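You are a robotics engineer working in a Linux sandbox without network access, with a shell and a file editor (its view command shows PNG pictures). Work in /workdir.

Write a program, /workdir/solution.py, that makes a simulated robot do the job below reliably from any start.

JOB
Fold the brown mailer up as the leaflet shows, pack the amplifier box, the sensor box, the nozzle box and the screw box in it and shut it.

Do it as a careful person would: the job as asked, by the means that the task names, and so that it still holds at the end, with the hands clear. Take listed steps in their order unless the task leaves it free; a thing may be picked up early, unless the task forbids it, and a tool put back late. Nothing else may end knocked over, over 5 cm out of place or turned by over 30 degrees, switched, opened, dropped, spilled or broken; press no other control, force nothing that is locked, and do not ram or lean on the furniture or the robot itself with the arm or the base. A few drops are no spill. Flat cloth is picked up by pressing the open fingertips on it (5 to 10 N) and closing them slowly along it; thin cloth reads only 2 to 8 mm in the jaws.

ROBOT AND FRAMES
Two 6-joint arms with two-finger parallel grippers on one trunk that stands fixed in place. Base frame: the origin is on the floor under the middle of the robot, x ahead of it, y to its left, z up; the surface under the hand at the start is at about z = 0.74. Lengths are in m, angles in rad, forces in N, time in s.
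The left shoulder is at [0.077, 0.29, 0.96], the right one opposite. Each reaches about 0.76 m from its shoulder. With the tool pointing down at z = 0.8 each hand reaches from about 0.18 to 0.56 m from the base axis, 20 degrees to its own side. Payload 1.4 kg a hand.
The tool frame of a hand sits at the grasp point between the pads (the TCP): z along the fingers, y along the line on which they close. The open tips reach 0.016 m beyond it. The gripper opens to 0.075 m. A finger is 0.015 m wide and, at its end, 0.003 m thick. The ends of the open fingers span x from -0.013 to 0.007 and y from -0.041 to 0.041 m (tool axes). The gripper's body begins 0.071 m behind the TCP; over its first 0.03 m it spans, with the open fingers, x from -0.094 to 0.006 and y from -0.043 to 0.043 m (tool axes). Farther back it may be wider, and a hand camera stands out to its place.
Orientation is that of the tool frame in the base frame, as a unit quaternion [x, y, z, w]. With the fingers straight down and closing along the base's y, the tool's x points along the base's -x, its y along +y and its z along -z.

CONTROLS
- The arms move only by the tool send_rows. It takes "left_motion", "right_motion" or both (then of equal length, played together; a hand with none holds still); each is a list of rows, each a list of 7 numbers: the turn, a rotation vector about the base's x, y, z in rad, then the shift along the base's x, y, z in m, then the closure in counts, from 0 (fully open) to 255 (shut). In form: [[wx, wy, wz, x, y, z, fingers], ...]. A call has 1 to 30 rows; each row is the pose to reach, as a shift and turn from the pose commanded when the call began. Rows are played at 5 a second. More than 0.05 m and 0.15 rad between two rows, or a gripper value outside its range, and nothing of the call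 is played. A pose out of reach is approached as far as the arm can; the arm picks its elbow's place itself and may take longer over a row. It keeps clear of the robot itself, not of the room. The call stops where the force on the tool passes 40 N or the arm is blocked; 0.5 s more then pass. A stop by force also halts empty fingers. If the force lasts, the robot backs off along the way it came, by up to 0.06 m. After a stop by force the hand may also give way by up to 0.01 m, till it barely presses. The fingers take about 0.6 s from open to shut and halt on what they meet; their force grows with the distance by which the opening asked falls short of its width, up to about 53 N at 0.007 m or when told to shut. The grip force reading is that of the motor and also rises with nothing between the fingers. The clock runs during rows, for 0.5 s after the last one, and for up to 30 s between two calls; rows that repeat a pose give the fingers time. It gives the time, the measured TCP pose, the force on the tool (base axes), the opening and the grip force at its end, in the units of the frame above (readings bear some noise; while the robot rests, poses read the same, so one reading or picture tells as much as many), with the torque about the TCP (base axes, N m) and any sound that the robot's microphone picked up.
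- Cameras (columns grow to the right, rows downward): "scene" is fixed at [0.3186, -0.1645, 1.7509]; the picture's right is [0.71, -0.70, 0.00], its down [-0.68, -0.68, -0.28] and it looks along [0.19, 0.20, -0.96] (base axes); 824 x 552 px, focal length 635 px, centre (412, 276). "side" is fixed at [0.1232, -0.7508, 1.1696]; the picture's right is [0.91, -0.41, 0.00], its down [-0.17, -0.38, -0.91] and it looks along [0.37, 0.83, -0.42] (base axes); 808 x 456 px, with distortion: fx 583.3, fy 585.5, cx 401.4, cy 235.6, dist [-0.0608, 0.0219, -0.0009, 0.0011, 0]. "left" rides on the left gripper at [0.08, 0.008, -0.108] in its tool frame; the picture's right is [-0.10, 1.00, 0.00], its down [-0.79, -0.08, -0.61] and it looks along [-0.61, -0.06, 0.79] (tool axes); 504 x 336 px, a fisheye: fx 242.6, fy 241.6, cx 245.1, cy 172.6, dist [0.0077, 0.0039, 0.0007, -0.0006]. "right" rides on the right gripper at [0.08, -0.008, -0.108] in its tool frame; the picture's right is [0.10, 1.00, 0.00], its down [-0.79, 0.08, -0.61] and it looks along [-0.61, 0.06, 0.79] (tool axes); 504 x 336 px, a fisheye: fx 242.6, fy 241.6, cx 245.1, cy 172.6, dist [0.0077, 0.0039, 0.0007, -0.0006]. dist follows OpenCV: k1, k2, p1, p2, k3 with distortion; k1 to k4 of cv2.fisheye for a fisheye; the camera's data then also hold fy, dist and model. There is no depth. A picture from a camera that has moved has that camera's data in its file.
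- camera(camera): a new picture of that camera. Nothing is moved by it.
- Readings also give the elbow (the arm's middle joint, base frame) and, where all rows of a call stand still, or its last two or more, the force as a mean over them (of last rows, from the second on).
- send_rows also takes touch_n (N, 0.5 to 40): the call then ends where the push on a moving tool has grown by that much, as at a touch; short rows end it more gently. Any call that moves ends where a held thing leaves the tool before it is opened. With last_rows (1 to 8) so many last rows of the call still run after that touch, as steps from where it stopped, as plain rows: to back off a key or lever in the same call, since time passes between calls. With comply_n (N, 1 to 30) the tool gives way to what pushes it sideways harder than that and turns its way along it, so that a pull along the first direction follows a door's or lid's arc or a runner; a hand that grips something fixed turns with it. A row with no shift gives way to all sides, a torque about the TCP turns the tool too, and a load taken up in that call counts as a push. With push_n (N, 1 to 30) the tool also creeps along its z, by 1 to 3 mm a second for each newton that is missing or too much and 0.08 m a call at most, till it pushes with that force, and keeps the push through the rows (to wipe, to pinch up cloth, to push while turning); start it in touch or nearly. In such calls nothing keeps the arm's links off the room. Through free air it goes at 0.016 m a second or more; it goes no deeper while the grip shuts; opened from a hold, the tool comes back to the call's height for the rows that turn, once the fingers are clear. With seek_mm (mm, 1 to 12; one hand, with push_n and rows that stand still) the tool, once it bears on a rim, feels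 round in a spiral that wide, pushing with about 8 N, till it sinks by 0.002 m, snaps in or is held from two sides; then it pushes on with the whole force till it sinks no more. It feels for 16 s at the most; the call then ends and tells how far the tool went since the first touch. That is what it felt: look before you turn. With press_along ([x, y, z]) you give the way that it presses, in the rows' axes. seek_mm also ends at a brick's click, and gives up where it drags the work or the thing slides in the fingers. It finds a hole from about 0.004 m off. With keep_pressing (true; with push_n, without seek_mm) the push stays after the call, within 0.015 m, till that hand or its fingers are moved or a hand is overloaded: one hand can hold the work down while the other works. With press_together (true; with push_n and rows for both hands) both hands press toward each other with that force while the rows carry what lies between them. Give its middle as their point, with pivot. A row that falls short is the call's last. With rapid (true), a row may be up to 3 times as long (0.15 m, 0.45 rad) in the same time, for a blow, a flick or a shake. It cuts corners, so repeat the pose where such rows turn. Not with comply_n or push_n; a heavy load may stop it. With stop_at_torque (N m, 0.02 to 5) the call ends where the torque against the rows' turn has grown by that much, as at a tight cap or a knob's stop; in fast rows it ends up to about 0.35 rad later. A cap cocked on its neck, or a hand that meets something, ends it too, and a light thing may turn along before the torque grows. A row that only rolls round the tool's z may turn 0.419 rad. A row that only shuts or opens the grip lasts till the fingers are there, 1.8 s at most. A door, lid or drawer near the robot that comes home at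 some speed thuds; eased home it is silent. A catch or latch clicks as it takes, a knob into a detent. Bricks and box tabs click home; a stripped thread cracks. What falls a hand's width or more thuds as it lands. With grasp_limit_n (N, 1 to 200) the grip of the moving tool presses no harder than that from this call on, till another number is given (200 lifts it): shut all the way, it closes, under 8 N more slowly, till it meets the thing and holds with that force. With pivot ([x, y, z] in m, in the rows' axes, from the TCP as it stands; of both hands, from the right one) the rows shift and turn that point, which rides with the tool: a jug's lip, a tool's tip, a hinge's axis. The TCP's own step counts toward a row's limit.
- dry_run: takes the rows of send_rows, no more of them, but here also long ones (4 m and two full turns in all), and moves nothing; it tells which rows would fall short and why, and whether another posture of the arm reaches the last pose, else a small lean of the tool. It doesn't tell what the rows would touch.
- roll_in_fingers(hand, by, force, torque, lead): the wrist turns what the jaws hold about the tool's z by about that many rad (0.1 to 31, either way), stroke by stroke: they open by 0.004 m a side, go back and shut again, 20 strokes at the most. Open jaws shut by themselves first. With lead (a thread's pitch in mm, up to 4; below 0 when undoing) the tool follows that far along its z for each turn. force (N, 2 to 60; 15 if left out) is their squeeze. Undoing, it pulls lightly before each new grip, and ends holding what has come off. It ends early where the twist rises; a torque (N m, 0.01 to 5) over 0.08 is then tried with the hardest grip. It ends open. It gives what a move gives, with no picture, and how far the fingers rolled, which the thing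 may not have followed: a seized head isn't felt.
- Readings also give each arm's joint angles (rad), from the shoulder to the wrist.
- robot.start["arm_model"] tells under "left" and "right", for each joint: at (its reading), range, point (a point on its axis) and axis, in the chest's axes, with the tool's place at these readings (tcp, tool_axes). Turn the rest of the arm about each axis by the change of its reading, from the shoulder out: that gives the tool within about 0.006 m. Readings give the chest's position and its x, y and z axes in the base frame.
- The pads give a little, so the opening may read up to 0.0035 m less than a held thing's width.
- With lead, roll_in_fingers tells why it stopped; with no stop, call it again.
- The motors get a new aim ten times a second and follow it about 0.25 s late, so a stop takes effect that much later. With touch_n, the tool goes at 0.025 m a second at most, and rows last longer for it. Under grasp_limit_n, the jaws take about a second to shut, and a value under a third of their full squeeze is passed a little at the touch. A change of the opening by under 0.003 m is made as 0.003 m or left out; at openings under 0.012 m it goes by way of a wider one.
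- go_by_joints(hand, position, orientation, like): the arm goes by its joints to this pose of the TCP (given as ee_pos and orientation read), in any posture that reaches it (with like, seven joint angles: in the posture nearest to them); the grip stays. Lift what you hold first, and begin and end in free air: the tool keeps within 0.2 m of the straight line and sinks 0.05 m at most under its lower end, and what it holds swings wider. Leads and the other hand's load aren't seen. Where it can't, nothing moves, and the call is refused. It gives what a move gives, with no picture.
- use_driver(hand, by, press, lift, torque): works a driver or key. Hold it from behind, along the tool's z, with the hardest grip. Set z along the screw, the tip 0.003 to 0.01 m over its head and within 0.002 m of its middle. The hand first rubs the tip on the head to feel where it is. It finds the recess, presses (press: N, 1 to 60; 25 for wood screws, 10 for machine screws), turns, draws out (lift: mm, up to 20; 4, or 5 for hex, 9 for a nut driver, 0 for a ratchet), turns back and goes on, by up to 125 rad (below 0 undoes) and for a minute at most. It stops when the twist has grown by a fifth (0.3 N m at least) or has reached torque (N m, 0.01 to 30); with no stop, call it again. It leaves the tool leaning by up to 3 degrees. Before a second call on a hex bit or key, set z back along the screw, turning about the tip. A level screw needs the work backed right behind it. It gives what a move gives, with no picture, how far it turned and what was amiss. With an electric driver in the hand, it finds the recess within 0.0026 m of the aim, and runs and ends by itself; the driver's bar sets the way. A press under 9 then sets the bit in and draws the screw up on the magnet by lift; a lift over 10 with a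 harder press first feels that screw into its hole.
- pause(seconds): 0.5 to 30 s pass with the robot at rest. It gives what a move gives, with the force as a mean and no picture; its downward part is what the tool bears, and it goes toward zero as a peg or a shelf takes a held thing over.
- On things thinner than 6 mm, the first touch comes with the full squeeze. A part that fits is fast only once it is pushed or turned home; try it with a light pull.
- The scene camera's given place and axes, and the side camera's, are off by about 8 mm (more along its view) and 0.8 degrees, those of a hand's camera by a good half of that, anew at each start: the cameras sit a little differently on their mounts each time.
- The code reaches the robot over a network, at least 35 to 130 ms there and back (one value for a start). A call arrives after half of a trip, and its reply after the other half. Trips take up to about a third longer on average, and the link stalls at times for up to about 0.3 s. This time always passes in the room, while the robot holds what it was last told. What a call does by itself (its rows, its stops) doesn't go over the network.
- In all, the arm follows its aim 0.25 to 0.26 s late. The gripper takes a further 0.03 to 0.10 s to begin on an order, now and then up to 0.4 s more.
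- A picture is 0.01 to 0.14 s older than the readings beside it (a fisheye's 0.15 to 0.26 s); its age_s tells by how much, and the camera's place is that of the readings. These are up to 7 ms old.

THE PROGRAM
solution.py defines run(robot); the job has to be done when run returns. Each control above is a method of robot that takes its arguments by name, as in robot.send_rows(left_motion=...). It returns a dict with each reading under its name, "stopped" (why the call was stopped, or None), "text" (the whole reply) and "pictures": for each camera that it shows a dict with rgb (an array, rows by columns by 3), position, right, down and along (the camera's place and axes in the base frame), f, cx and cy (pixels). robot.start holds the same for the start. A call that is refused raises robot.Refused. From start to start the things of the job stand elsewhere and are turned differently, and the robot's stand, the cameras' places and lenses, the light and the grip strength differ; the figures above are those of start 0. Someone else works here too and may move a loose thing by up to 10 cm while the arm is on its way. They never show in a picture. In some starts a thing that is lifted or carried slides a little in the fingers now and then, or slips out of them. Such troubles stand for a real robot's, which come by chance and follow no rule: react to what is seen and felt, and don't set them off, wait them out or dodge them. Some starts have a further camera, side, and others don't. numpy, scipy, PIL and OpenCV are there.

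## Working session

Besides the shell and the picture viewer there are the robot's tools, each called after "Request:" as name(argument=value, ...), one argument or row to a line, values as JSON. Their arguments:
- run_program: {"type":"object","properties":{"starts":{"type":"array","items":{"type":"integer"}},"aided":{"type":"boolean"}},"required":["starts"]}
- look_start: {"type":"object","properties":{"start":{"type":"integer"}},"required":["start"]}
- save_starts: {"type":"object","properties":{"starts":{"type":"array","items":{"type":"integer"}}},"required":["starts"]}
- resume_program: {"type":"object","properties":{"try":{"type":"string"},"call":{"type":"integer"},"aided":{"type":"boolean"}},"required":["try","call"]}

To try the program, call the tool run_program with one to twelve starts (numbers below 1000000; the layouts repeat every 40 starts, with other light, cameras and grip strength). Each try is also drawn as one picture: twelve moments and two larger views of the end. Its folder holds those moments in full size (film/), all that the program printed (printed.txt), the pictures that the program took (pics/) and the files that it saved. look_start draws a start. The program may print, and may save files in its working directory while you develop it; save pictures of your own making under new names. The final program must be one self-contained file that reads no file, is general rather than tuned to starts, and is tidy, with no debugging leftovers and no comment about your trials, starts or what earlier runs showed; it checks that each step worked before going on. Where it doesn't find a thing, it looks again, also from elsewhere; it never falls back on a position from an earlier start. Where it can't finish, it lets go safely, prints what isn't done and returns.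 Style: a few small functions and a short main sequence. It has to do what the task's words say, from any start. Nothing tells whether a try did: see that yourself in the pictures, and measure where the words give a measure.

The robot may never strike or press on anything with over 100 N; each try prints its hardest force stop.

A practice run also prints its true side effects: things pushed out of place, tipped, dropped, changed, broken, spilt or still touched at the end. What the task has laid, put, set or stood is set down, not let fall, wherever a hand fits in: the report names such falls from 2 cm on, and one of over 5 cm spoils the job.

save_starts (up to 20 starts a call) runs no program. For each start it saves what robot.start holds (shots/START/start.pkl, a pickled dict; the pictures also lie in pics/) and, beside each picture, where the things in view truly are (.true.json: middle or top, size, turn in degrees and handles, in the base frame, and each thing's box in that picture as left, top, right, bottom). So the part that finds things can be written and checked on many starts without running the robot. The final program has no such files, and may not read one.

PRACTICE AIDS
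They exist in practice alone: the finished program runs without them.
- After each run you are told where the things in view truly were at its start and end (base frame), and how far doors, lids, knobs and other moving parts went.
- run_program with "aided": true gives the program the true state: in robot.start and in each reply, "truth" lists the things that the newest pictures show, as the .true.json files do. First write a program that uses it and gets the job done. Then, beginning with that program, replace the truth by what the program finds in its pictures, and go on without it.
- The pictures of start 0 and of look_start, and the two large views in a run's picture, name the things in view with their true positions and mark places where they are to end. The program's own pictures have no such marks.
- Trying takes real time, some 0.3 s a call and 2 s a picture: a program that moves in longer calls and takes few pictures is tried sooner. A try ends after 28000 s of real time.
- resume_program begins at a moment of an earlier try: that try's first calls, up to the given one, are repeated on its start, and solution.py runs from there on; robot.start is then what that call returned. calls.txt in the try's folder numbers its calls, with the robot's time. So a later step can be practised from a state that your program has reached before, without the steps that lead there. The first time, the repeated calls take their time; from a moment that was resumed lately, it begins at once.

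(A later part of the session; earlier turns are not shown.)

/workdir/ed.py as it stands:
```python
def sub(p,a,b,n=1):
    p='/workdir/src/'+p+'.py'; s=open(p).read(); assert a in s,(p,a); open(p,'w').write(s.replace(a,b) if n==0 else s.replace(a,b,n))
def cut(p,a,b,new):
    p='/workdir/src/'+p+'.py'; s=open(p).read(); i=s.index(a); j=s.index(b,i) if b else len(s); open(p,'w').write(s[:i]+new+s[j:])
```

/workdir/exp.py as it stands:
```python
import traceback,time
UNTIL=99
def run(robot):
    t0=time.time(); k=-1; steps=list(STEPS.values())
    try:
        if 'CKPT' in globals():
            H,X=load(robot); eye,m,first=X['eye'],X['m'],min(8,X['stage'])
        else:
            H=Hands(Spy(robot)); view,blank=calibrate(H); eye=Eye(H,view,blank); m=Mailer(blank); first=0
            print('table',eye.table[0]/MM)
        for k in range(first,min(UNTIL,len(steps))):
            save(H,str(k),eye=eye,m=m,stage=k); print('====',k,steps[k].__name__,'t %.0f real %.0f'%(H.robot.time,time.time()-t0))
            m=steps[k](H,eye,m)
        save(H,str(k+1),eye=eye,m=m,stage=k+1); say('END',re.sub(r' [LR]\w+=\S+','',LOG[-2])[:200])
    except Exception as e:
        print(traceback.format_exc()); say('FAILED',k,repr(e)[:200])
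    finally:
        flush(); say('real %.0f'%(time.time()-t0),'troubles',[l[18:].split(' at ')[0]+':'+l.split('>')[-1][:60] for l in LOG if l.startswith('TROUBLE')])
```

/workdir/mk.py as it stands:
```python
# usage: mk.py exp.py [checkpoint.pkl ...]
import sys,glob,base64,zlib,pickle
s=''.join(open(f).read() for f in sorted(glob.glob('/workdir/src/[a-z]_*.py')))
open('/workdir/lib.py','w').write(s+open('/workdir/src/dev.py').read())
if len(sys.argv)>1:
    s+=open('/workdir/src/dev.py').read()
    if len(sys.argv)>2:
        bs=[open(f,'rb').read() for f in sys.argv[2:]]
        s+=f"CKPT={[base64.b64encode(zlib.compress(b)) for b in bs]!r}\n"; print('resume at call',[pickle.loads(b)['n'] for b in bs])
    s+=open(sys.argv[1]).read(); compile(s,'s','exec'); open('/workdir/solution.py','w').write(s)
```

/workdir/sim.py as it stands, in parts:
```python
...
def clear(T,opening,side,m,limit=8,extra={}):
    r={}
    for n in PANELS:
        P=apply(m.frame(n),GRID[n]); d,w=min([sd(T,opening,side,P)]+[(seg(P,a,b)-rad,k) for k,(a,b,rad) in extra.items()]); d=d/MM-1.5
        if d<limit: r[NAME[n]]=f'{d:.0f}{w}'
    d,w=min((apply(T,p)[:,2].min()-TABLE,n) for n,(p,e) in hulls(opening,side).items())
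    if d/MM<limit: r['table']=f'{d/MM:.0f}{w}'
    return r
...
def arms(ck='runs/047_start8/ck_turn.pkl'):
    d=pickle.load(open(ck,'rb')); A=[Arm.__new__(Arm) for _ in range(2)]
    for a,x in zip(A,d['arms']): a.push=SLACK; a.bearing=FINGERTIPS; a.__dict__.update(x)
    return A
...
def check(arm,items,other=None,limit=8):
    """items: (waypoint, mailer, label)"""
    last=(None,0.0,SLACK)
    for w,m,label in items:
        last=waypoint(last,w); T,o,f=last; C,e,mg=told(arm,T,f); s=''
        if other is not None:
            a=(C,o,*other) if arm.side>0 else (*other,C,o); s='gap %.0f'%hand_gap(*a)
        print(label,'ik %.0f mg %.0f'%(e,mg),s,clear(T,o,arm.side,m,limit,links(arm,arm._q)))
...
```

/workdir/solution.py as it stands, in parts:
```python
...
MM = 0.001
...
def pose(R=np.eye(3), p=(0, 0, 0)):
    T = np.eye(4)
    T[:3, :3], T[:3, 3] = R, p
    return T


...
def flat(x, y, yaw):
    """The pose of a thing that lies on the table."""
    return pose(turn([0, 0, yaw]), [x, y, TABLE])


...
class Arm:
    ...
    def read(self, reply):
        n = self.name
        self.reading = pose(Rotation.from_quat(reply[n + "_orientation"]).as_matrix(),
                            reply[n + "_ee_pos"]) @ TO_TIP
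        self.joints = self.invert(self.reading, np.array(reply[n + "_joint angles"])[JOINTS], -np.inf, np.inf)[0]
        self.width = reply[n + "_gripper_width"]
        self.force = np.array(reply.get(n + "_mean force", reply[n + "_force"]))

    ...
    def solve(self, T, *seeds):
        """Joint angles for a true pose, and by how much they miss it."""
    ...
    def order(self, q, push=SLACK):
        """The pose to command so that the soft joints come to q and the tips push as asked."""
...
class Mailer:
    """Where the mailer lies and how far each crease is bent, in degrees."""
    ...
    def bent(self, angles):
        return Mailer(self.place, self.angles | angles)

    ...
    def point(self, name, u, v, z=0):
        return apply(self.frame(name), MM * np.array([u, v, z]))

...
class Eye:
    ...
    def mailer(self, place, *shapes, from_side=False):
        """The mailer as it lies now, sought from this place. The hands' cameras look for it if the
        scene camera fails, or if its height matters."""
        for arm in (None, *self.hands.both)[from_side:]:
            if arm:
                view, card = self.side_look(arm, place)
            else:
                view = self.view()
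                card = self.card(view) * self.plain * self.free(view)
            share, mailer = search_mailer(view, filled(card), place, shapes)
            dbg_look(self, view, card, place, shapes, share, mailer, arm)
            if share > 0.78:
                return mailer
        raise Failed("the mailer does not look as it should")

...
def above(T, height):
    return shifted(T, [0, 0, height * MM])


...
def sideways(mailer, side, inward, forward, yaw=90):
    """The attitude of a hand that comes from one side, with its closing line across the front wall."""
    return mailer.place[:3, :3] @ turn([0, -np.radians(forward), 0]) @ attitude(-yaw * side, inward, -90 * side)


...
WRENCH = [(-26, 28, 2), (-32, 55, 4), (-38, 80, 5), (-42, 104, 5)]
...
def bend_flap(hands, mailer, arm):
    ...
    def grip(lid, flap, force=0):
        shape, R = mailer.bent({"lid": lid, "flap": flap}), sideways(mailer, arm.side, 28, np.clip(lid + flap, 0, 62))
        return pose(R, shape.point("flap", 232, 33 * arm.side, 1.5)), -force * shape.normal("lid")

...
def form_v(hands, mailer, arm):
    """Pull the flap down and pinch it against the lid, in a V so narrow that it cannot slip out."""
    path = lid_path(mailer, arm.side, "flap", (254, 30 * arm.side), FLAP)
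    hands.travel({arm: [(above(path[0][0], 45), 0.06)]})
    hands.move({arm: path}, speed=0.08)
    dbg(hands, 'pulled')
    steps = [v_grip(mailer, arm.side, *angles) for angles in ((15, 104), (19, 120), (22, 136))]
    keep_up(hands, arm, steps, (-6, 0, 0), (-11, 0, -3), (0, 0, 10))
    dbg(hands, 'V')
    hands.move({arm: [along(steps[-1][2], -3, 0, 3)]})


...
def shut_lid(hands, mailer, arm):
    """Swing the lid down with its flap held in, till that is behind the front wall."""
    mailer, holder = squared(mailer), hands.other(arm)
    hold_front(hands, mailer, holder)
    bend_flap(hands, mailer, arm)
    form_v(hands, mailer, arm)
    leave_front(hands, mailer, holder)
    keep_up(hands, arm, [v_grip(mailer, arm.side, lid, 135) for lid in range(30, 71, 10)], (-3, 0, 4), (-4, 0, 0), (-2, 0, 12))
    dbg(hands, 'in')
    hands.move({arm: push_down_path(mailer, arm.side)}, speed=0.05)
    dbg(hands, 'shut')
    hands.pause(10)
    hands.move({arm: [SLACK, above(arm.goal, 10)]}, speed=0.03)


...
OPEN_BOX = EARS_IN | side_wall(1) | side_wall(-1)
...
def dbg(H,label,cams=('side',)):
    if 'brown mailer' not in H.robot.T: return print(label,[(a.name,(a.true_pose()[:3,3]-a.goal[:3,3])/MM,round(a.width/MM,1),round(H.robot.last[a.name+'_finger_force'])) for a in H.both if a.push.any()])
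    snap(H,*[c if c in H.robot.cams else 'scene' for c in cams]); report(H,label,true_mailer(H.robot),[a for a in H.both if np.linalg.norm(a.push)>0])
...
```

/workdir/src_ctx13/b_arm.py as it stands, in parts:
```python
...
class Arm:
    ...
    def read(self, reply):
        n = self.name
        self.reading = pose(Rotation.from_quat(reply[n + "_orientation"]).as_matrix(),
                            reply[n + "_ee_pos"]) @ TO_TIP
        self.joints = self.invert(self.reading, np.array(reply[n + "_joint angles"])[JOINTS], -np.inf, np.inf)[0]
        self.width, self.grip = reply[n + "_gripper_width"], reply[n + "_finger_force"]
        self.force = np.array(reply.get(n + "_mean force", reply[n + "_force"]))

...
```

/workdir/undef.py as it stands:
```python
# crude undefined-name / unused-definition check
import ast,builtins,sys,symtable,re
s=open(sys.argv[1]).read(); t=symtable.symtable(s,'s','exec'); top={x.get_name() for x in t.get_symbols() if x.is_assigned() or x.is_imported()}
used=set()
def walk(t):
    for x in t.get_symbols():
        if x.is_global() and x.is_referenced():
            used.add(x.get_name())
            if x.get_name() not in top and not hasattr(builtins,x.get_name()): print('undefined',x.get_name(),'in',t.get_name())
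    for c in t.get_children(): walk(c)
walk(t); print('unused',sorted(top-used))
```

View /workdir/runs/100_start0/l461.jpg

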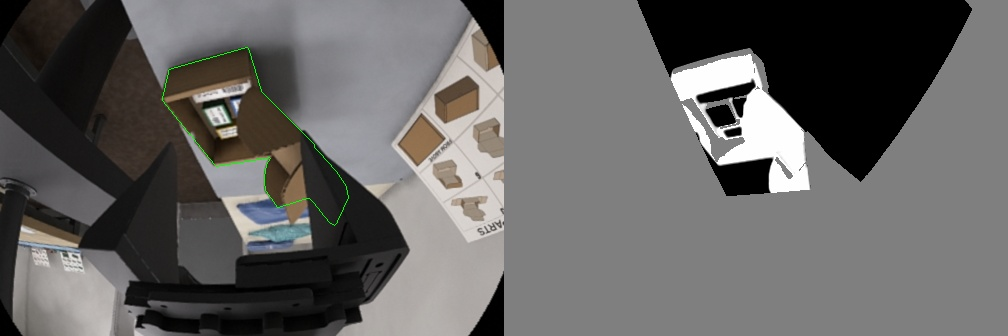

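```bash
cd /workdir; python3 - <<'E'
from ed import *
sub('j_close','sideways(mailer, arm.side, 28, np.clip(lid + flap, 0, 62))','sideways(mailer, arm.side, np.interp(flap, [28, 104], [40, 30]), np.clip(lid + flap, 7, 62))')
sub('j_close','steps, (-6, 0, 0), (-11','steps, (-4, 0, 0), (-11')
sub('j_close','(-3, 0, 4), (-4, 0, 0), (-2, 0, 12))\n    dbg(hands, \'in\')\n','(-3, 0, 2), (-4, 0, 0), (-2, 0, 12))\n    dbg(hands, \'in\')\n    check(arm.grip > 1, "lid and flap are not between the fingers")\n')
sub('b_arm','        self.width = reply[n + "_gripper_width"]\n','        self.width, self.grip = reply[n + "_gripper_width"], reply[n + "_finger_force"]\n')
sub('f_look','''        scene camera fails, or if its height matters."""
        for arm in (None, *self.hands.both)[from_side:]:''','''        scene camera fails, or if the lid's height matters and cannot be told from above."""
        for arm in (None, *self.hands.both):''')
sub('f_look','            if share > 0.78:\n','            if share > 0.78 and (arm or not from_side or mailer.angles["lid"] < -5):\n')
E
cat > t20.py <<'E'
from sim import *
arm=arms('runs/100_start0/ck_8.pkl')[0]; arm.lead=np.zeros(6)
W={('wing',1):91,('wing',-1):91}
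for yaw in (-8,0,8):
  for x in (.385,.42,.44):
    mailer=Mailer(flat(x,-.009,np.radians(yaw)),OPEN_BOX|W|{'front':90,'back':90,'lid':-24})
    def grip(lid, flap, force=0):
        shape, R = mailer.bent({"lid": lid, "flap": flap}), sideways(mailer, arm.side, np.interp(flap, [28, 104], [40, 30]), np.clip(lid + flap, 7, 62))
        return pose(R, shape.point("flap", 232, 33 * arm.side, 1.5)), shape
    arm.goal_joints=arm.home; out=''
    for row in [(-24,0,0)]+WRENCH+[(-32,60)]:
        T,shape=grip(*row); q,e=arm.solve(T); aim=arm.order(q)
        c=clear(T,.003 if len(row)>2 else .05,1,shape,12); c.pop('flap',0); c.pop('lid',0)
        out+=' | e%.0f el%.0f w%.0f %s'%(e/MM,np.degrees(q[2]),np.degrees(q[3]),c if x==.42 else '')
    say(yaw,x,out)
E
python3 mk.py exp.py; python3 t20.py; python3 undef.py solution.py
```

```text
-8 0.385  | e0 el58 w56  | e0 el60 w55  | e0 el86 w28  | e0 el109 w-4  | e0 el125 w-39  | e0 el93 w20 
-8 0.42  | e0 el34 w68 {} | e0 el37 w67 {} | e0 el74 w34 {} | e0 el100 w0 {} | e0 el117 w-36 {} | e0 el83 w24 {}
-8 0.44  | e4 el23 w71  | e3 el23 w72  | e0 el66 w37  | e0 el94 w3  | e0 el112 w-34  | e0 el75 w28 
0 0.385  | e0 el71 w46  | e0 el72 w45  | e0 el93 w22  | e0 el112 w-6  | e0 el127 w-40  | e0 el99 w15 
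0 0.42  | e0 el54 w54 {} | e0 el56 w53 {} | e0 el82 w27 {} | e0 el104 w-3 {} | e0 el119 w-37 {} | e0 el89 w19 {}
0 0.44  | e0 el40 w61  | e0 el43 w59  | e0 el74 w30  | e0 el98 w-1  | e0 el114 w-35  | e0 el82 w22 
8 0.385  | e0 el81 w38  | e0 el82 w37  | e0 el98 w18  | e0 el115 w-8  | e0 el128 w-40  | e0 el104 w11 
8 0.42  | e0 el67 w44 {} | e0 el69 w43 {} | e0 el88 w22 {} | e0 el107 w-5 {} | e0 el120 w-37 {} | e0 el94 w15 {}
8 0.44  | e0 el58 w48  | e0 el60 w47  | e0 el82 w25  | e0 el102 w-3  | e0 el116 w-35  | e0 el88 w17 
undefined CKPT in load
unused ['res', 'run', 'trace', 'truth', 'untrace']
```

Request:
run_program(
  starts=[1,2,3,4,5,8,10,11,13,14,15,16],
  aided=true,
)

```text
start 1: the program ran to its end; ended at 1304 s after 460 calls; force stops 2, the hardest at 40 N; side effects: none; picture: runs/101_start1/film.png
truly, at the start (base frame, m): brown mailer middle [0.314, -0.049, 0.741], turned -89.0 degrees; amplifier box middle [0.558, 0.206, 0.749], turned -94.0 degrees; brown mailer inside top [0.318, -0.048, 0.743], turned -89.0 degrees; sensor box middle [0.303, 0.308, 0.749], turned 148.0 degrees; nozzle box middle [0.477, -0.258, 0.749], turned 46.0 degrees; screw box middle [0.574, -0.268, 0.749], turned 103.0 degrees; brown mailer left wall top middle [0.311, 0.106, 0.741], turned to 0.0 degrees (shut 90.0, open 0.0); brown mailer left outer wall middle [0.311, 0.074, 0.741], turned to -0.0 degrees (shut 90.0, open 0.0); brown mailer right back ear middle [0.398, -0.16, 0.741], turned to 0.0 degrees (shut 90.0, open 0.0); brown mailer left inner wall middle [0.31, 0.138, 0.741], turned to 0.0 degrees (shut 90.0, open 0.0); brown mailer right outer wall middle [0.317, -0.171, 0.741], turned to -0.0 degrees (shut 90.0, open 0.0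); brown mailer right wall top middle [0.318, -0.203, 0.741], turned to 0.0 degrees (shut 90.0, open 0.0); brown mailer left back ear middle [0.393, 0.067, 0.741], turned to 0.0 degrees (shut 90.0, open 0.0); brown mailer right inner wall middle [0.318, -0.235, 0.741], turned to 0.0 degrees (shut 90.0, open 0.0); brown mailer left front ear middle [0.23, 0.063, 0.741], turned to -0.0 degrees (shut 90.0, open 0.0); brown mailer right lid wing middle [0.481, -0.148, 0.741], turned to 0.0 degrees (shut 90.0, open 0.0)
truly, at the end (base frame, m): spare lead coupler middle [0.188, 0.748, 0.807], turned 0.0 degrees; spare lead coupler middle [0.128, 0.766, 0.807], turned 0.0 degrees; blue t-shirt middle [0.428, -0.702, 0.73], its own corners (two of the hem, then the upper outer ends) [[0.505, -0.518, 0.722], [0.577, -0.593, 0.722], [0.404, -0.702, 0.733], [0.458, -0.718, 0.729]], the middle of its top edge [0.634, -0.815, 0.732], 29% lying open
truly, parts that move: brown mailer left wall top turns from 90 (shut) to 0 (open) degrees: 0 at the start, -0.1 to 92.8 on the way, 89.4 at the end; brown mailer left outer wall turns from 90 (shut) to 0 (open) degrees: -0 at the start, -0 to 90.2 on the way, 89.5 at the end; brown mailer right back ear turns from 90 (shut) to 0 (open) degrees: 0 at the start, -78.7 to 145 on the way, 89.5 at the end; brown mailer left inner wall turns from 90 (shut) to 0 (open) degrees: 0 at the start, 0 to 108.9 on the way, 89.9 at the end; brown mailer right outer wall turns from 90 (shut) to 0 (open) degrees: -0 at the start, -0 to 90.5 on the way, 89.5 at the end; brown mailer right wall top turns from 90 (shut) to 0 (open) degrees: 0 at the start, -0.1 to 90.7 on the way, 89.4 at the end; brown mailer left back ear turns from 90 (shut) to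 0 (open) degrees: 0 at the start, -78.7 to 147.7 on the way, 89.5 at the end; brown mailer right inner wall turns from 90 (shut) to 0 (open) degrees: 0 at the start, 0 to 110.8 on the way, 89.8 at the end
END [460] SEE-left q0.99 [401.2  -6.8] 2.1 err [ 1.2 -1.8] -0.9 F=90/89 B=92/91 lid=90/91 flap=90/88 amp(4,56,12,0,t0) sen(29,5,12,81,t0) noz(4,-51,12,0,t0) scr(-18,-4,12,89,t0)
real 2620 troubles ["move_box: Failed('the box has been moved')", "stroke: Stopped('stopped in row 20 (right hand): the force on the t"]

start 2: the program ran to its end; ended at 1326 s after 499 calls; force stops 2, the hardest at 41 N; side effects: none; picture: runs/101_start2/film.png
truly, at the start (base frame, m): brown mailer middle [0.478, -0.105, 0.741], turned -112.0 degrees; amplifier box middle [0.376, 0.179, 0.749], turned -30.0 degrees; brown mailer inside top [0.482, -0.106, 0.743], turned -112.0 degrees; sensor box middle [0.502, 0.184, 0.749], turned -179.0 degrees; nozzle box middle [0.515, -0.444, 0.749], turned 46.0 degrees; screw box middle [0.642, -0.398, 0.749], turned -166.0 degrees; brown mailer right inner wall middle [0.407, -0.277, 0.741], turned to 0.0 degrees (shut 90.0, open 0.0); brown mailer right front ear middle [0.36, -0.179, 0.741], turned to -0.0 degrees (shut 90.0, open 0.0); brown mailer right wall top middle [0.419, -0.248, 0.741], turned to 0.0 degrees (shut 90.0, open 0.0); brown mailer left front ear middle [0.446, 0.031, 0.741], turned to -0.0 degrees (shut 90.0, open 0.0); brown mailer right outer wall middle [0.432, -0.218, 0.741], turned to -0.0 degrees (shut 90.0, open 0.0); brown mailer front wall middle [0.402, -0.073, 0.741], turned to 0.0 degrees (shut 90.0, open 0.0); brown mailer right back ear middle [0.51, -0.241, 0.741], turned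 to 0.0 degrees (shut 90.0, open 0.0); brown mailer left outer wall middle [0.525, 0.008, 0.741], turned to -0.0 degrees (shut 90.0, open 0.0); brown mailer left wall top middle [0.538, 0.038, 0.741], turned to 0.0 degrees (shut 90.0, open 0.0); brown mailer left inner wall middle [0.55, 0.068, 0.741], turned to 0.0 degrees (shut 90.0, open 0.0)
truly, at the end (base frame, m): spare lead coupler middle [0.288, 0.698, 0.807], turned 0.0 degrees
truly, parts that move: brown mailer right inner wall turns from 90 (shut) to 0 (open) degrees: 0 at the start, 0 to 120.9 on the way, 100 at the end; brown mailer right front ear turns from 90 (shut) to 0 (open) degrees: -0 at the start, -77.9 to 150.7 on the way, 89.5 at the end; brown mailer right wall top turns from 90 (shut) to 0 (open) degrees: 0 at the start, 0 to 81.4 on the way, 79 at the end; brown mailer left front ear turns from 90 (shut) to 0 (open) degrees: -0 at the start, -77.9 to 158.4 on the way, 89.5 at the end; brown mailer right outer wall turns from 90 (shut) to 0 (open) degrees: -0 at the start, -0 to 91.2 on the way, 89.6 at the end; brown mailer front wall turns from 90 (shut) to 0 (open) degrees: 0 at the start, -0.1 to 162.5 on the way, 89.4 at the end; brown mailer right back ear turns from 90 (shut) to 0 (open) degrees: 0 at the start, -78.8 to 143.3 on the way, 89.5 at the end; brown mailer left outer wall turns from 90 (shut) to 0 (open) degrees: -0 at the start, -0 to 90.4 on the way, 89.5 at the end
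END [499] SEE-left q0.99 [410.6 -12.9] 4.2 err [-0.4 -2.9] 0.2 F=90/89 B=91/91 lid=90/91 flap=90/88 amp(3,56,12,1,t0) sen(29,-3,12,-88,t0) noz(3,-51,12,3,t0) scr(-19,-5,12,89,t0)
real 2528 troubles ["roll_side: Failed('the tabs have not clicked in')", "move_box: Stopped('stopped in row 4 (right hand): the held thing left"]

start 3: the program ran to its end; ended at 1237 s after 469 calls; force stops 1, the hardest at 40 N; side effects: none; picture: runs/101_start3/film.png
truly, at the start (base frame, m): brown mailer middle [0.37, 0.06, 0.741], turned -101.0 degrees; amplifier box middle [0.54, 0.353, 0.749], turned 74.0 degrees; brown mailer inside top [0.374, 0.06, 0.743], turned -101.0 degrees; sensor box middle [0.427, 0.378, 0.749], turned -149.0 degrees; nozzle box middle [0.456, -0.18, 0.749], turned 13.0 degrees; screw box middle [0.587, -0.23, 0.749], turned -46.0 degrees; brown mailer right inner wall middle [0.333, -0.122, 0.741], turned to 0.0 degrees (shut 90.0, open 0.0); brown mailer right wall top middle [0.339, -0.091, 0.741], turned to 0.0 degrees (shut 90.0, open 0.0); brown mailer right outer wall middle [0.346, -0.06, 0.741], turned to -0.0 degrees (shut 90.0, open 0.0); brown mailer right front ear middle [0.268, -0.035, 0.741], turned to -0.0 degrees (shut 90.0, open 0.0); brown mailer right back ear middle [0.428, -0.067, 0.741], turned to 0.0 degrees (shut 90.0, open 0.0); brown mailer front wall middle [0.289, 0.077, 0.741], turned to 0.0 degrees (shut 90.0, open 0.0); brown mailer right lid wing middle [0.511, -0.073, 0.741], turned to 0.0 degrees (shut 90.0, open 0.0); brown mailer back wall middle [0.452, 0.044, 0.741], turned to -0.0 degrees (shut 90.0, open 0.0); brown mailer lid middle [0.531, 0.028, 0.741], turned to -0.0 degrees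 (shut 90.0, open 0.0); spare lead coupler middle [0.238, 0.898, 0.807], turned 0.0 degrees
truly, at the end (base frame, m): blue t-shirt middle [0.478, -0.552, 0.73], its own corners (two of the hem, then the upper outer ends) [[0.555, -0.368, 0.722], [0.627, -0.443, 0.722], [0.454, -0.552, 0.733], [0.508, -0.568, 0.729]], the middle of its top edge [0.684, -0.665, 0.732], 29% lying open
truly, parts that move: brown mailer right inner wall turns from 90 (shut) to 0 (open) degrees: 0 at the start, 0 to 115 on the way, 98.6 at the end; brown mailer right wall top turns from 90 (shut) to 0 (open) degrees: 0 at the start, 0 to 82 on the way, 80.5 at the end; brown mailer right outer wall turns from 90 (shut) to 0 (open) degrees: -0 at the start, -0 to 90.5 on the way, 89.6 at the end; brown mailer right front ear turns from 90 (shut) to 0 (open) degrees: -0 at the start, -77.1 to 150.1 on the way, 89.5 at the end; brown mailer right back ear turns from 90 (shut) to 0 (open) degrees: 0 at the start, -76.2 to 144.1 on the way, 89.5 at the end; brown mailer front wall turns from 90 (shut) to 0 (open) degrees: 0 at the start, 0 to 162.3 on the way, 89.3 at the end; brown mailer right lid wing turns from 90 (shut) to 0 (open) degrees: 0 at the start, 0 to 172 on the way, 90.8 at the end; brown mailer back wall turns from 90 (shut) to 0 (open) degrees: -0 at the start, -0 to 161.7 on the way, 91.2 at the end
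END [469] SEE-left q0.99 [401.5  -0.3] 5.4 err [ 2.5 -3.3] 0.4 F=90/89 B=92/91 lid=90/91 flap=90/88 amp(6,53,12,-3,t0) sen(31,-5,12,-90,t0) noz(7,-52,12,4,t0) scr(-17,-7,12,-89,t0)
real 2416 troubles ["roll_side: Failed('the tabs have not clicked in')"]

start 4: the program ran to its end; ended at 1207 s after 437 calls; force stops 0; side effects: none; picture: runs/101_start4/film.png
truly, at the start (base frame, m): brown mailer middle [0.409, 0.091, 0.741], turned -74.0 degrees; amplifier box middle [0.44, 0.39, 0.749], turned -56.0 degrees; brown mailer inside top [0.413, 0.092, 0.743], turned -74.0 degrees; sensor box middle [0.287, 0.252, 0.749], turned -76.0 degrees; nozzle box middle [0.383, -0.324, 0.749], turned -42.0 degrees; screw box middle [0.398, -0.254, 0.749], turned 8.0 degrees; brown mailer left outer wall middle [0.376, 0.209, 0.741], turned to -0.0 degrees (shut 90.0, open 0.0); brown mailer left wall top middle [0.367, 0.24, 0.741], turned to 0.0 degrees (shut 90.0, open 0.0); brown mailer left inner wall middle [0.359, 0.271, 0.741], turned to 0.0 degrees (shut 90.0, open 0.0); brown mailer right front ear middle [0.362, -0.041, 0.741], turned to -0.0 degrees (shut 90.0, open 0.0); brown mailer left front ear middle [0.3, 0.178, 0.741], turned to -0.0 degrees (shut 90.0, open 0.0); brown mailer left back ear middle [0.457, 0.223, 0.741], turned to 0.0 degrees (shut 90.0, open 0.0); brown mailer right wall top middle [0.451, -0.058, 0.741], turned to 0.0 degrees (shut 90.0, open 0.0); brown mailer right inner wall middle [0.46, -0.089, 0.741], turned to 0.0 degrees (shut 90.0, open 0.0); brown mailer right outer wall middle [0.443, -0.027, 0.741], turned to -0.0 degrees (shut 90.0, open 0.0); brown mailer front wall middle [0.33, 0.069, 0.741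], turned to 0.0 degrees (shut 90.0, open 0.0)
truly, at the end (base frame, m): brown mailer middle [0.41, -0.001, 0.741], turned -86.0 degrees; spare lead coupler middle [0.238, 0.848, 0.807], turned 0.0 degrees; spare lead coupler middle [0.178, 0.866, 0.807], turned 0.0 degrees; spare lead plug middle [0.013, 0.848, 0.816], turned 0.0 degrees; spare lead plug middle [0.053, 0.866, 0.816], turned 0.0 degrees; blue t-shirt middle [0.478, -0.602, 0.73], its own corners (two of the hem, then the upper outer ends) [[0.555, -0.418, 0.722], [0.627, -0.493, 0.722], [0.454, -0.602, 0.733], [0.508, -0.618, 0.729]], the middle of its top edge [0.684, -0.715, 0.732], 29% lying open
truly, parts that move: brown mailer left outer wall turns from 90 (shut) to 0 (open) degrees: -0 at the start, -0 to 90.4 on the way, 89.5 at the end; brown mailer left wall top turns from 90 (shut) to 0 (open) degrees: 0 at the start, -0.1 to 94.2 on the way, 89.8 at the end; brown mailer left inner wall turns from 90 (shut) to 0 (open) degrees: 0 at the start, 0 to 109.4 on the way, 89.5 at the end; brown mailer right front ear turns from 90 (shut) to 0 (open) degrees: -0 at the start, -78.1 to 155.2 on the way, 89.5 at the end; brown mailer left front ear turns from 90 (shut) to 0 (open) degrees: -0 at the start, -78.1 to 152.9 on the way, 89.5 at the end; brown mailer left back ear turns from 90 (shut) to 0 (open) degrees: 0 at the start, -78.8 to 147.6 on the way, 89.5 at the end; brown mailer right wall top turns from 90 (shut) to 0 (open) degrees: 0 at the start, 0 to 86.9 on the way, 85.6 at the end; brown mailer right inner wall turns from 90 (shut) to 0 (open) degrees: 0 at the start, 0 to 111.2 on the way, 93.5 at the end
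END [437] SEE-left q0.99 [411.8  -3. ] 3.9 err [ 1.8 -2. ] -0.1 F=90/89 B=91/91 lid=90/91 flap=90/88 amp(3,55,12,0,t0) sen(29,-1,12,89,t0) noz(4,-56,12,9,t0) scr(-18,-4,12,89,t0)
real 2545 troubles []

start 5: the program ran to its end; ended at 1182 s after 433 calls; force stops 1, the hardest at 40 N; side effects: none; picture: runs/101_start5/film.png
truly, at the start (base frame, m): brown mailer middle [0.441, 0.105, 0.741], turned -81.0 degrees; amplifier box middle [0.408, 0.383, 0.749], turned -136.0 degrees; brown mailer inside top [0.445, 0.106, 0.743], turned -81.0 degrees; sensor box middle [0.601, 0.347, 0.749], turned 151.0 degrees; nozzle box middle [0.371, -0.279, 0.749], turned 158.0 degrees; screw box middle [0.52, -0.232, 0.749], turned -37.0 degrees; brown mailer left front ear middle [0.343, 0.205, 0.741], turned to -0.0 degrees (shut 90.0, open 0.0); brown mailer left wall top middle [0.418, 0.259, 0.741], turned to 0.0 degrees (shut 90.0, open 0.0); brown mailer left outer wall middle [0.423, 0.227, 0.741], turned to -0.0 degrees (shut 90.0, open 0.0); brown mailer left inner wall middle [0.413, 0.29, 0.741], turned to 0.0 degrees (shut 90.0, open 0.0); brown mailer left back ear middle [0.505, 0.23, 0.741], turned to 0.0 degrees (shut 90.0, open 0.0); brown mailer front wall middle [0.359, 0.093, 0.741], turned to 0.0 degrees (shut 90.0, open 0.0); brown mailer right front ear middle [0.378, -0.019, 0.741], turned to -0.0 degrees (shut 90.0, open 0.0); brown mailer right inner wall middle [0.469, -0.079, 0.741], turned to 0.0 degrees (shut 90.0, open 0.0); brown mailer right wall top middle [0.465, -0.048, 0.741], turned to 0.0 degrees (shut 90.0, open 0.0); brown mailer back wall middle [0.523, 0.118, 0.741], turned to -0.0 degrees (shut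 90.0, open 0.0)
truly, at the end (base frame, m): brown mailer middle [0.418, -0.009, 0.741], turned -85.0 degrees
truly, parts that move: brown mailer left front ear turns from 90 (shut) to 0 (open) degrees: -0 at the start, -77.5 to 154.4 on the way, 89.5 at the end; brown mailer left wall top turns from 90 (shut) to 0 (open) degrees: 0 at the start, 0 to 94.2 on the way, 90.1 at the end; brown mailer left outer wall turns from 90 (shut) to 0 (open) degrees: -0 at the start, -0 to 90.2 on the way, 89.5 at the end; brown mailer left inner wall turns from 90 (shut) to 0 (open) degrees: 0 at the start, -0.1 to 107.9 on the way, 89.2 at the end; brown mailer left back ear turns from 90 (shut) to 0 (open) degrees: 0 at the start, -78.8 to 146.1 on the way, 89.5 at the end; brown mailer front wall turns from 90 (shut) to 0 (open) degrees: 0 at the start, 0 to 162.4 on the way, 89.4 at the end; brown mailer right front ear turns from 90 (shut) to 0 (open) degrees: -0 at the start, -77.5 to 153 on the way, 89.5 at the end; brown mailer right inner wall turns from 90 (shut) to 0 (open) degrees: 0 at the start, 0 to 112 on the way, 90.3 at the end
END [433] SEE-left q0.99 [418.1 -11.3] 4.1 err [ 0.1 -2.3] -0.9 F=90/89 B=92/91 lid=90/91 flap=90/88 amp(6,56,12,-4,t0) sen(28,4,12,85,t0) noz(2,-52,12,1,t0) scr(-20,-5,12,89,t0)
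real 2410 troubles []

start 8: the program ran to its end; ended at 1337 s after 515 calls; force stops 3, the hardest at 40 N; side effects: none; picture: runs/101_start8/film.png
truly, at the start (base frame, m): brown mailer middle [0.401, 0.007, 0.741], turned -88.0 degrees; amplifier box middle [0.462, 0.265, 0.749], turned 133.0 degrees; brown mailer inside top [0.405, 0.007, 0.743], turned -88.0 degrees; sensor box middle [0.324, 0.325, 0.749], turned 123.0 degrees; nozzle box middle [0.532, -0.334, 0.749], turned -128.0 degrees; screw box middle [0.513, -0.239, 0.749], turned -66.0 degrees; brown mailer left front ear middle [0.315, 0.118, 0.741], turned to -0.0 degrees (shut 90.0, open 0.0); brown mailer left wall top middle [0.396, 0.162, 0.741], turned to 0.0 degrees (shut 90.0, open 0.0); brown mailer left inner wall middle [0.395, 0.194, 0.741], turned to 0.0 degrees (shut 90.0, open 0.0); brown mailer left outer wall middle [0.397, 0.13, 0.741], turned to -0.0 degrees (shut 90.0, open 0.0); brown mailer front wall middle [0.318, 0.005, 0.741], turned to 0.0 degrees (shut 90.0, open 0.0); brown mailer left back ear middle [0.479, 0.123, 0.741], turned to 0.0 degrees (shut 90.0, open 0.0); brown mailer back wall middle [0.484, 0.01, 0.741], turned to -0.0 degrees (shut 90.0, open 0.0); blue t-shirt middle [0.478, -0.602, 0.73], its own corners (two of the hem, then the upper outer ends) [[0.555, -0.418, 0.722], [0.627, -0.493, 0.722], [0.454, -0.602, 0.733], [0.508, -0.618, 0.729]], the middle of its top edge [0.684, -0.715, 0.732], 29% lying open; brown mailer right front ear middle [0.322, -0.109, 0.741], turned to -0.0 degrees (shut 90.0, open 0.0); brown mailer left lid wing middle [0.562, 0.115, 0.741], turned to 0.0 degrees (shut 90.0, open 0.0)
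truly, at the end (base frame, m): blue t-shirt middle [0.478, -0.602, 0.73], its own corners (two of the hem, then the upper outer ends) [[0.555, -0.418, 0.722], [0.627, -0.493, 0.722], [0.454, -0.602, 0.733], [0.508, -0.618, 0.729]], the middle of its top edge [0.684, -0.715, 0.732], 29% lying open
truly, parts that move: brown mailer left front ear turns from 90 (shut) to 0 (open) degrees: -0 at the start, -77.7 to 152.9 on the way, 89.5 at the end; brown mailer left wall top turns from 90 (shut) to 0 (open) degrees: 0 at the start, 0 to 94.3 on the way, 89.2 at the end; brown mailer left inner wall turns from 90 (shut) to 0 (open) degrees: 0 at the start, 0 to 110.3 on the way, 90.1 at the end; brown mailer left outer wall turns from 90 (shut) to 0 (open) degrees: -0 at the start, -0.1 to 90.4 on the way, 89.5 at the end; brown mailer front wall turns from 90 (shut) to 0 (open) degrees: 0 at the start, 0 to 162.5 on the way, 89.3 at the end; brown mailer left back ear turns from 90 (shut) to 0 (open) degrees: 0 at the start, -78.8 to 145.6 on the way, 89.5 at the end; brown mailer back wall turns from 90 (shut) to 0 (open) degrees: -0 at the start, -0 to 162.6 on the way, 91.1 at the end; brown mailer right front ear turns from 90 (shut) to 0 (open) degrees: -0 at the start, -77.7 to 153 on the way, 89.5 at the end
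END [515] SEE-left q0.99 [387.5   4.1] -1.6 err [-0.5 -3.9] -0.6 F=90/89 B=92/91 lid=90/91 flap=90/88 amp(6,54,12,-2,t0) sen(30,-3,12,88,t0) noz(3,-52,12,1,t0) scr(-17,-5,12,-90,t0)
real 2600 troubles ["roll_side: Stopped('stopped in row 3 (left hand): the force on the too", "move_box: Stopped('stopped in row 4 (right hand): the held thing left"]

start 10: the program ran to its end; ended at 1371 s after 516 calls; force stops 1, the hardest at 40 N; side effects: none; picture: runs/101_start10/film.png
truly, at the start (base frame, m): brown mailer middle [0.361, -0.035, 0.741], turned -114.0 degrees; amplifier box middle [0.331, 0.206, 0.749], turned -61.0 degrees; brown mailer inside top [0.365, -0.037, 0.743], turned -114.0 degrees; sensor box middle [0.438, 0.25, 0.749], turned 129.0 degrees; nozzle box middle [0.336, -0.388, 0.749], turned 138.0 degrees; screw box middle [0.666, -0.314, 0.749], turned -19.0 degrees; brown mailer left front ear middle [0.333, 0.102, 0.741], turned to -0.0 degrees (shut 90.0, open 0.0); brown mailer front wall middle [0.286, -0.001, 0.741], turned to 0.0 degrees (shut 90.0, open 0.0); brown mailer left outer wall middle [0.411, 0.076, 0.741], turned to -0.0 degrees (shut 90.0, open 0.0); brown mailer left wall top middle [0.425, 0.106, 0.741], turned to 0.0 degrees (shut 90.0, open 0.0); brown mailer left inner wall middle [0.438, 0.135, 0.741], turned to 0.0 degrees (shut 90.0, open 0.0); brown mailer right inner wall middle [0.285, -0.205, 0.741], turned to 0.0 degrees (shut 90.0, open 0.0); brown mailer right back ear middle [0.389, -0.172, 0.741], turned to 0.0 degrees (shut 90.0, open 0.0); brown mailer right wall top middle [0.298, -0.176, 0.741], turned to 0.0 degrees (shut 90.0, open 0.0); brown mailer left back ear middle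 [0.482, 0.035, 0.741], turned to 0.0 degrees (shut 90.0, open 0.0); brown mailer right outer wall middle [0.311, -0.147, 0.741], turned to -0.0 degrees (shut 90.0, open 0.0)
truly, at the end (base frame, m): brown mailer middle [0.384, -0.101, 0.741], turned -49.0 degrees; amplifier box middle [0.347, -0.057, 0.752], turned 39.0 degrees; brown mailer inside top [0.387, -0.099, 0.743], turned -49.0 degrees; sensor box middle [0.41, -0.083, 0.752], turned 127.0 degrees; nozzle box middle [0.431, -0.144, 0.752], turned -138.0 degrees; screw box middle [0.382, -0.118, 0.752], turned -45.0 degrees; spare lead plug middle [0.013, 0.798, 0.816], turned 0.0 degrees; blue t-shirt middle [0.478, -0.652, 0.73], its own corners (two of the hem, then the upper outer ends) [[0.555, -0.468, 0.722], [0.627, -0.543, 0.722], [0.454, -0.652, 0.733], [0.508, -0.668, 0.729]], the middle of its top edge [0.684, -0.765, 0.732], 29% lying open; brown mailer tuck flap middle [0.363, -0.12, 0.9], turned to -4.9 degrees (shut 90.0, open 0.0)
truly, parts that move: brown mailer left front ear turns from 90 (shut) to 0 (open) degrees: -0 at the start, -77.5 to 156.3 on the way, 89.5 at the end; brown mailer front wall turns from 90 (shut) to 0 (open) degrees: 0 at the start, 0 to 162.4 on the way, 89.1 at the end; brown mailer left outer wall turns from 90 (shut) to 0 (open) degrees: -0 at the start, -0 to 90.4 on the way, 89.5 at the end; brown mailer left wall top turns from 90 (shut) to 0 (open) degrees: 0 at the start, -0.1 to 95.5 on the way, 91 at the end; brown mailer left inner wall turns from 90 (shut) to 0 (open) degrees: 0 at the start, 0 to 108.2 on the way, 88.3 at the end; brown mailer right inner wall turns from 90 (shut) to 0 (open) degrees: 0 at the start, 0 to 111.5 on the way,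 87.5 at the end; brown mailer right back ear turns from 90 (shut) to 0 (open) degrees: 0 at the start, -78.3 to 146.2 on the way, 89.5 at the end; brown mailer right wall top turns from 90 (shut) to 0 (open) degrees: 0 at the start, -0.1 to 93.3 on the way, 91.7 at the end
FAILED 8 Failed('it does not stay folded')
real 2681 troubles ["move_box: Failed('the box has been moved')", "shut_lid: Failed('the card does not give way')", "shut_lid: Failed('the card is not between the fingers')", "shut_lid: Failed('lid and flap are not between the fingers')", "shut_lid: Failed('it found no way there; nothing moved')"]

start 11: the program ran to its end; ended at 1485 s after 575 calls; force stops 2, the hardest at 40 N; side effects: none; picture: runs/101_start11/film.png
truly, at the start (base frame, m): brown mailer middle [0.445, -0.083, 0.741], turned -81.0 degrees; amplifier box middle [0.566, 0.187, 0.749], turned -25.0 degrees; brown mailer inside top [0.449, -0.083, 0.743], turned -81.0 degrees; sensor box middle [0.358, 0.18, 0.749], turned 18.0 degrees; nozzle box middle [0.602, -0.252, 0.749], turned -125.0 degrees; screw box middle [0.509, -0.401, 0.749], turned -96.0 degrees; brown mailer right front ear middle [0.383, -0.209, 0.741], turned to -0.0 degrees (shut 90.0, open 0.0); brown mailer left front ear middle [0.346, 0.015, 0.741], turned to -0.0 degrees (shut 90.0, open 0.0); brown mailer left inner wall middle [0.414, 0.101, 0.741], turned to 0.0 degrees (shut 90.0, open 0.0); brown mailer left wall top middle [0.419, 0.069, 0.741], turned to 0.0 degrees (shut 90.0, open 0.0); brown mailer left outer wall middle [0.425, 0.037, 0.741], turned to -0.0 degrees (shut 90.0, open 0.0); brown mailer front wall middle [0.363, -0.097, 0.741], turned to 0.0 degrees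 (shut 90.0, open 0.0); brown mailer right outer wall middle [0.465, -0.204, 0.741], turned to -0.0 degrees (shut 90.0, open 0.0); brown mailer right wall top middle [0.47, -0.236, 0.741], turned to 0.0 degrees (shut 90.0, open 0.0); brown mailer right inner wall middle [0.476, -0.267, 0.741], turned to 0.0 degrees (shut 90.0, open 0.0); brown mailer left back ear middle [0.507, 0.042, 0.741], turned to 0.0 degrees (shut 90.0, open 0.0)
truly, at the end (base frame, m): brown mailer middle [0.371, 0.027, 0.741], turned -74.0 degrees; amplifier box middle [0.361, 0.08, 0.752], turned 13.0 degrees; sensor box middle [0.399, 0.034, 0.752], turned 102.0 degrees; spare lead plug middle [0.063, 0.698, 0.816], turned 0.0 degrees; spare lead plug middle [0.103, 0.716, 0.816], turned 0.0 degrees; spare lead coupler middle [0.288, 0.698, 0.807], turned 0.0 degrees
truly, parts that move: brown mailer right front ear turns from 90 (shut) to 0 (open) degrees: -0 at the start, -75.6 to 149 on the way, 89.4 at the end; brown mailer left front ear turns from 90 (shut) to 0 (open) degrees: -0 at the start, -75.6 to 152.2 on the way, 89.5 at the end; brown mailer left inner wall turns from 90 (shut) to 0 (open) degrees: 0 at the start, -0.1 to 105.5 on the way, 88.4 at the end; brown mailer left wall top turns from 90 (shut) to 0 (open) degrees: 0 at the start, -0.1 to 97.3 on the way, 90.9 at the end; brown mailer left outer wall turns from 90 (shut) to 0 (open) degrees: -0 at the start, -0 to 90.5 on the way, 89.5 at the end; brown mailer front wall turns from 90 (shut) to 0 (open) degrees: 0 at the start, 0 to 161.8 on the way, 89.4 at the end; brown mailer right outer wall turns from 90 (shut) to 0 (open) degrees: -0 at the start, -0 to 90.2 on the way, 89.5 at the end; brown mailer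 right wall top turns from 90 (shut) to 0 (open) degrees: 0 at the start, 0 to 90.9 on the way, 89.4 at the end
FAILED 8 Failed('it does not stay folded')
real 2918 troubles ["roll_side: Stopped('stopped in row 1 (left hand): the force on the too", "shut_lid: Stopped('stopped in row 1 (left hand): the force on the too", "shut_lid: Failed('lid and flap are not between the fingers')", "shut_lid: Failed('lid and flap are not between the fingers')", "shut_lid: Failed('lid and flap are not between the fingers')"]

start 13: the program ran to its end; ended at 1475 s after 542 calls; force stops 3, the hardest at 45 N; side effects: none; picture: runs/101_start13/film.png
truly, at the start (base frame, m): brown mailer middle [0.453, -0.054, 0.741], turned -83.0 degrees; amplifier box middle [0.538, 0.188, 0.749], turned 83.0 degrees; brown mailer inside top [0.457, -0.053, 0.743], turned -83.0 degrees; sensor box middle [0.455, 0.23, 0.749], turned 162.0 degrees; nozzle box middle [0.435, -0.347, 0.749], turned 56.0 degrees; screw box middle [0.725, -0.354, 0.749], turned -34.0 degrees; brown mailer right front ear middle [0.386, -0.176, 0.741], turned to -0.0 degrees (shut 90.0, open 0.0); brown mailer left front ear middle [0.359, 0.05, 0.741], turned to -0.0 degrees (shut 90.0, open 0.0); brown mailer right outer wall middle [0.468, -0.175, 0.741], turned to -0.0 degrees (shut 90.0, open 0.0); brown mailer right wall top middle [0.472, -0.208, 0.741], turned to 0.0 degrees (shut 90.0, open 0.0); brown mailer right inner wall middle [0.475, -0.239, 0.741], turned to 0.0 degrees (shut 90.0, open 0.0); brown mailer front wall middle [0.371, -0.063, 0.741], turned to 0.0 degrees (shut 90.0, open 0.0); brown mailer left outer wall middle [0.439, 0.068, 0.741], turned to -0.0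 degrees (shut 90.0, open 0.0); brown mailer left wall top middle [0.435, 0.1, 0.741], turned to 0.0 degrees (shut 90.0, open 0.0); brown mailer left inner wall middle [0.431, 0.132, 0.741], turned to 0.0 degrees (shut 90.0, open 0.0); brown mailer right back ear middle [0.548, -0.157, 0.741], turned to 0.0 degrees (shut 90.0, open 0.0)
truly, at the end (base frame, m): spare lead plug middle [0.113, 0.748, 0.816], turned 0.0 degrees; spare lead plug middle [0.153, 0.766, 0.816], turned 0.0 degrees; spare lead coupler middle [0.338, 0.748, 0.807], turned 0.0 degrees
truly, parts that move: brown mailer right front ear turns from 90 (shut) to 0 (open) degrees: -0 at the start, -77.5 to 156.2 on the way, 89.5 at the end; brown mailer left front ear turns from 90 (shut) to 0 (open) degrees: -0 at the start, -77.5 to 152.7 on the way, 89.5 at the end; brown mailer right outer wall turns from 90 (shut) to 0 (open) degrees: -0 at the start, -0 to 91.3 on the way, 89.5 at the end; brown mailer right wall top turns from 90 (shut) to 0 (open) degrees: 0 at the start, 0 to 97.1 on the way, 85.5 at the end; brown mailer right inner wall turns from 90 (shut) to 0 (open) degrees: 0 at the start, 0 to 122.3 on the way, 93.7 at the end; brown mailer front wall turns from 90 (shut) to 0 (open) degrees: 0 at the start, 0 to 162.4 on the way, 89.4 at the end; brown mailer left outer wall turns from 90 (shut) to 0 (open) degrees: -0 at the start, -0.5 to 90.5 on the way, 89.5 at the end; brown mailer left wall top turns from 90 (shut) to 0 (open) degrees: 0 at the start, 0 to 94.9 on the way, 90.2 at the end
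END [542] SEE-left q0.99 [467.5 -13. ] 6.1 err [ 0.5 -2. ] -0.9 F=90/89 B=91/91 lid=90/92 flap=90/88 amp(4,52,12,-5,t0) sen(31,1,12,86,t0) noz(13,-52,12,5,t0) scr(-21,-6,12,-87,t0)
real 2793 troubles ["roll_side: Stopped('stopped in row 3 (left hand): the force on the too", "roll_side: Stopped('stopped in row 4 (left hand): the force on the too", "roll_side: Failed('the tabs have not clicked in')"]

start 14: the program ran to its end; ended at 1315 s after 469 calls; force stops 0; side effects: none; picture: runs/101_start14/film.png
truly, at the start (base frame, m): brown mailer middle [0.387, 0.132, 0.741], turned -103.0 degrees; amplifier box middle [0.319, 0.388, 0.749], turned 3.0 degrees; brown mailer inside top [0.391, 0.131, 0.743], turned -103.0 degrees; sensor box middle [0.567, 0.323, 0.749], turned -44.0 degrees; nozzle box middle [0.463, -0.136, 0.749], turned -134.0 degrees; screw box middle [0.512, -0.271, 0.749], turned 173.0 degrees; brown mailer left front ear middle [0.334, 0.262, 0.741], turned to -0.0 degrees (shut 90.0, open 0.0); brown mailer front wall middle [0.306, 0.151, 0.741], turned to 0.0 degrees (shut 90.0, open 0.0); brown mailer left outer wall middle [0.415, 0.251, 0.741], turned to -0.0 degrees (shut 90.0, open 0.0); brown mailer left wall top middle [0.422, 0.283, 0.741], turned to 0.0 degrees (shut 90.0, open 0.0); brown mailer left inner wall middle [0.43, 0.314, 0.741], turned to 0.0 degrees (shut 90.0, open 0.0); brown mailer left back ear middle [0.492, 0.224, 0.741], turned to 0.0 degrees (shut 90.0, open 0.0); brown mailer back wall middle [0.468, 0.113, 0.741], turned to -0.0 degrees (shut 90.0, open 0.0); brown mailer right front ear middle [0.281, 0.04, 0.741], turned to -0.0 degrees (shut 90.0, open 0.0); brown mailer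 right outer wall middle [0.359, 0.013, 0.741], turned to -0.0 degrees (shut 90.0, open 0.0); brown mailer right wall top middle [0.351, -0.019, 0.741], turned to 0.0 degrees (shut 90.0, open 0.0)
truly, at the end (base frame, m): blue t-shirt middle [0.478, -0.552, 0.73], its own corners (two of the hem, then the upper outer ends) [[0.555, -0.368, 0.722], [0.627, -0.443, 0.722], [0.454, -0.552, 0.733], [0.508, -0.568, 0.729]], the middle of its top edge [0.684, -0.665, 0.732], 29% lying open
truly, parts that move: brown mailer left front ear turns from 90 (shut) to 0 (open) degrees: -0 at the start, -77.2 to 154.9 on the way, 89.5 at the end; brown mailer front wall turns from 90 (shut) to 0 (open) degrees: 0 at the start, 0 to 162.3 on the way, 89.2 at the end; brown mailer left outer wall turns from 90 (shut) to 0 (open) degrees: -0 at the start, -0 to 90.5 on the way, 89.5 at the end; brown mailer left wall top turns from 90 (shut) to 0 (open) degrees: 0 at the start, 0 to 96.5 on the way, 90.6 at the end; brown mailer left inner wall turns from 90 (shut) to 0 (open) degrees: 0 at the start, 0 to 110.6 on the way, 88.7 at the end; brown mailer left back ear turns from 90 (shut) to 0 (open) degrees: 0 at the start, -78.8 to 143.7 on the way, 89.5 at the end; brown mailer back wall turns from 90 (shut) to 0 (open) degrees: -0 at the start, -0 to 162.7 on the way, 91.2 at the end; brown mailer right front ear turns from 90 (shut) to 0 (open) degrees: -0 at the start, -77.2 to 152.6 on the way, 89.5 at the end
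END [469] SEE-left q0.99 [396.2  -1.6] -0.5 err [ 0.2 -2.6] -0.5 F=90/89 B=91/91 lid=90/91 flap=90/88 amp(3,54,12,-3,t0) sen(25,3,12,86,t0) noz(1,-52,12,1,t0) scr(-18,-5,12,-90,t0)
real 2604 troubles ["move_box: Failed('the box has been moved')", "move_box: Stopped('stopped in row 4 (left hand): the held thing left "]

start 15: the program ran to its end; ended at 139 s after 96 calls; force stops 0; side effects: none; picture: runs/101_start15/film.png
truly, at the start (base frame, m): brown mailer middle [0.362, 0.051, 0.741], turned -84.0 degrees; amplifier box middle [0.389, 0.35, 0.749], turned -131.0 degrees; brown mailer inside top [0.366, 0.052, 0.743], turned -84.0 degrees; sensor box middle [0.473, 0.254, 0.749], turned -64.0 degrees; nozzle box middle [0.29, -0.28, 0.749], turned 79.0 degrees; screw box middle [0.477, -0.282, 0.749], turned 57.0 degrees; brown mailer left outer wall middle [0.349, 0.173, 0.741], turned to -0.0 degrees (shut 90.0, open 0.0); brown mailer left wall top middle [0.345, 0.205, 0.741], turned to 0.0 degrees (shut 90.0, open 0.0); brown mailer right front ear middle [0.294, -0.071, 0.741], turned to -0.0 degrees (shut 90.0, open 0.0); brown mailer left inner wall middle [0.342, 0.237, 0.741], turned to 0.0 degrees (shut 90.0, open 0.0); brown mailer right wall top middle [0.379, -0.103, 0.741], turned to 0.0 degrees (shut 90.0, open 0.0); brown mailer left back ear middle [0.431, 0.173, 0.741], turned to 0.0 degrees (shut 90.0, open 0.0); brown mailer left front ear middle [0.269, 0.155, 0.741], turned to -0.0 degrees (shut 90.0, open 0.0); brown mailer right inner wall middle [0.383, -0.134, 0.741], turned to 0.0 degrees (shut 90.0, open 0.0); brown mailer right outer wall middle [0.376, -0.071, 0.741], turned to -0.0 degrees (shut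 90.0, open 0.0); brown mailer back wall middle [0.445, 0.06, 0.741], turned to -0.0 degrees (shut 90.0, open 0.0)
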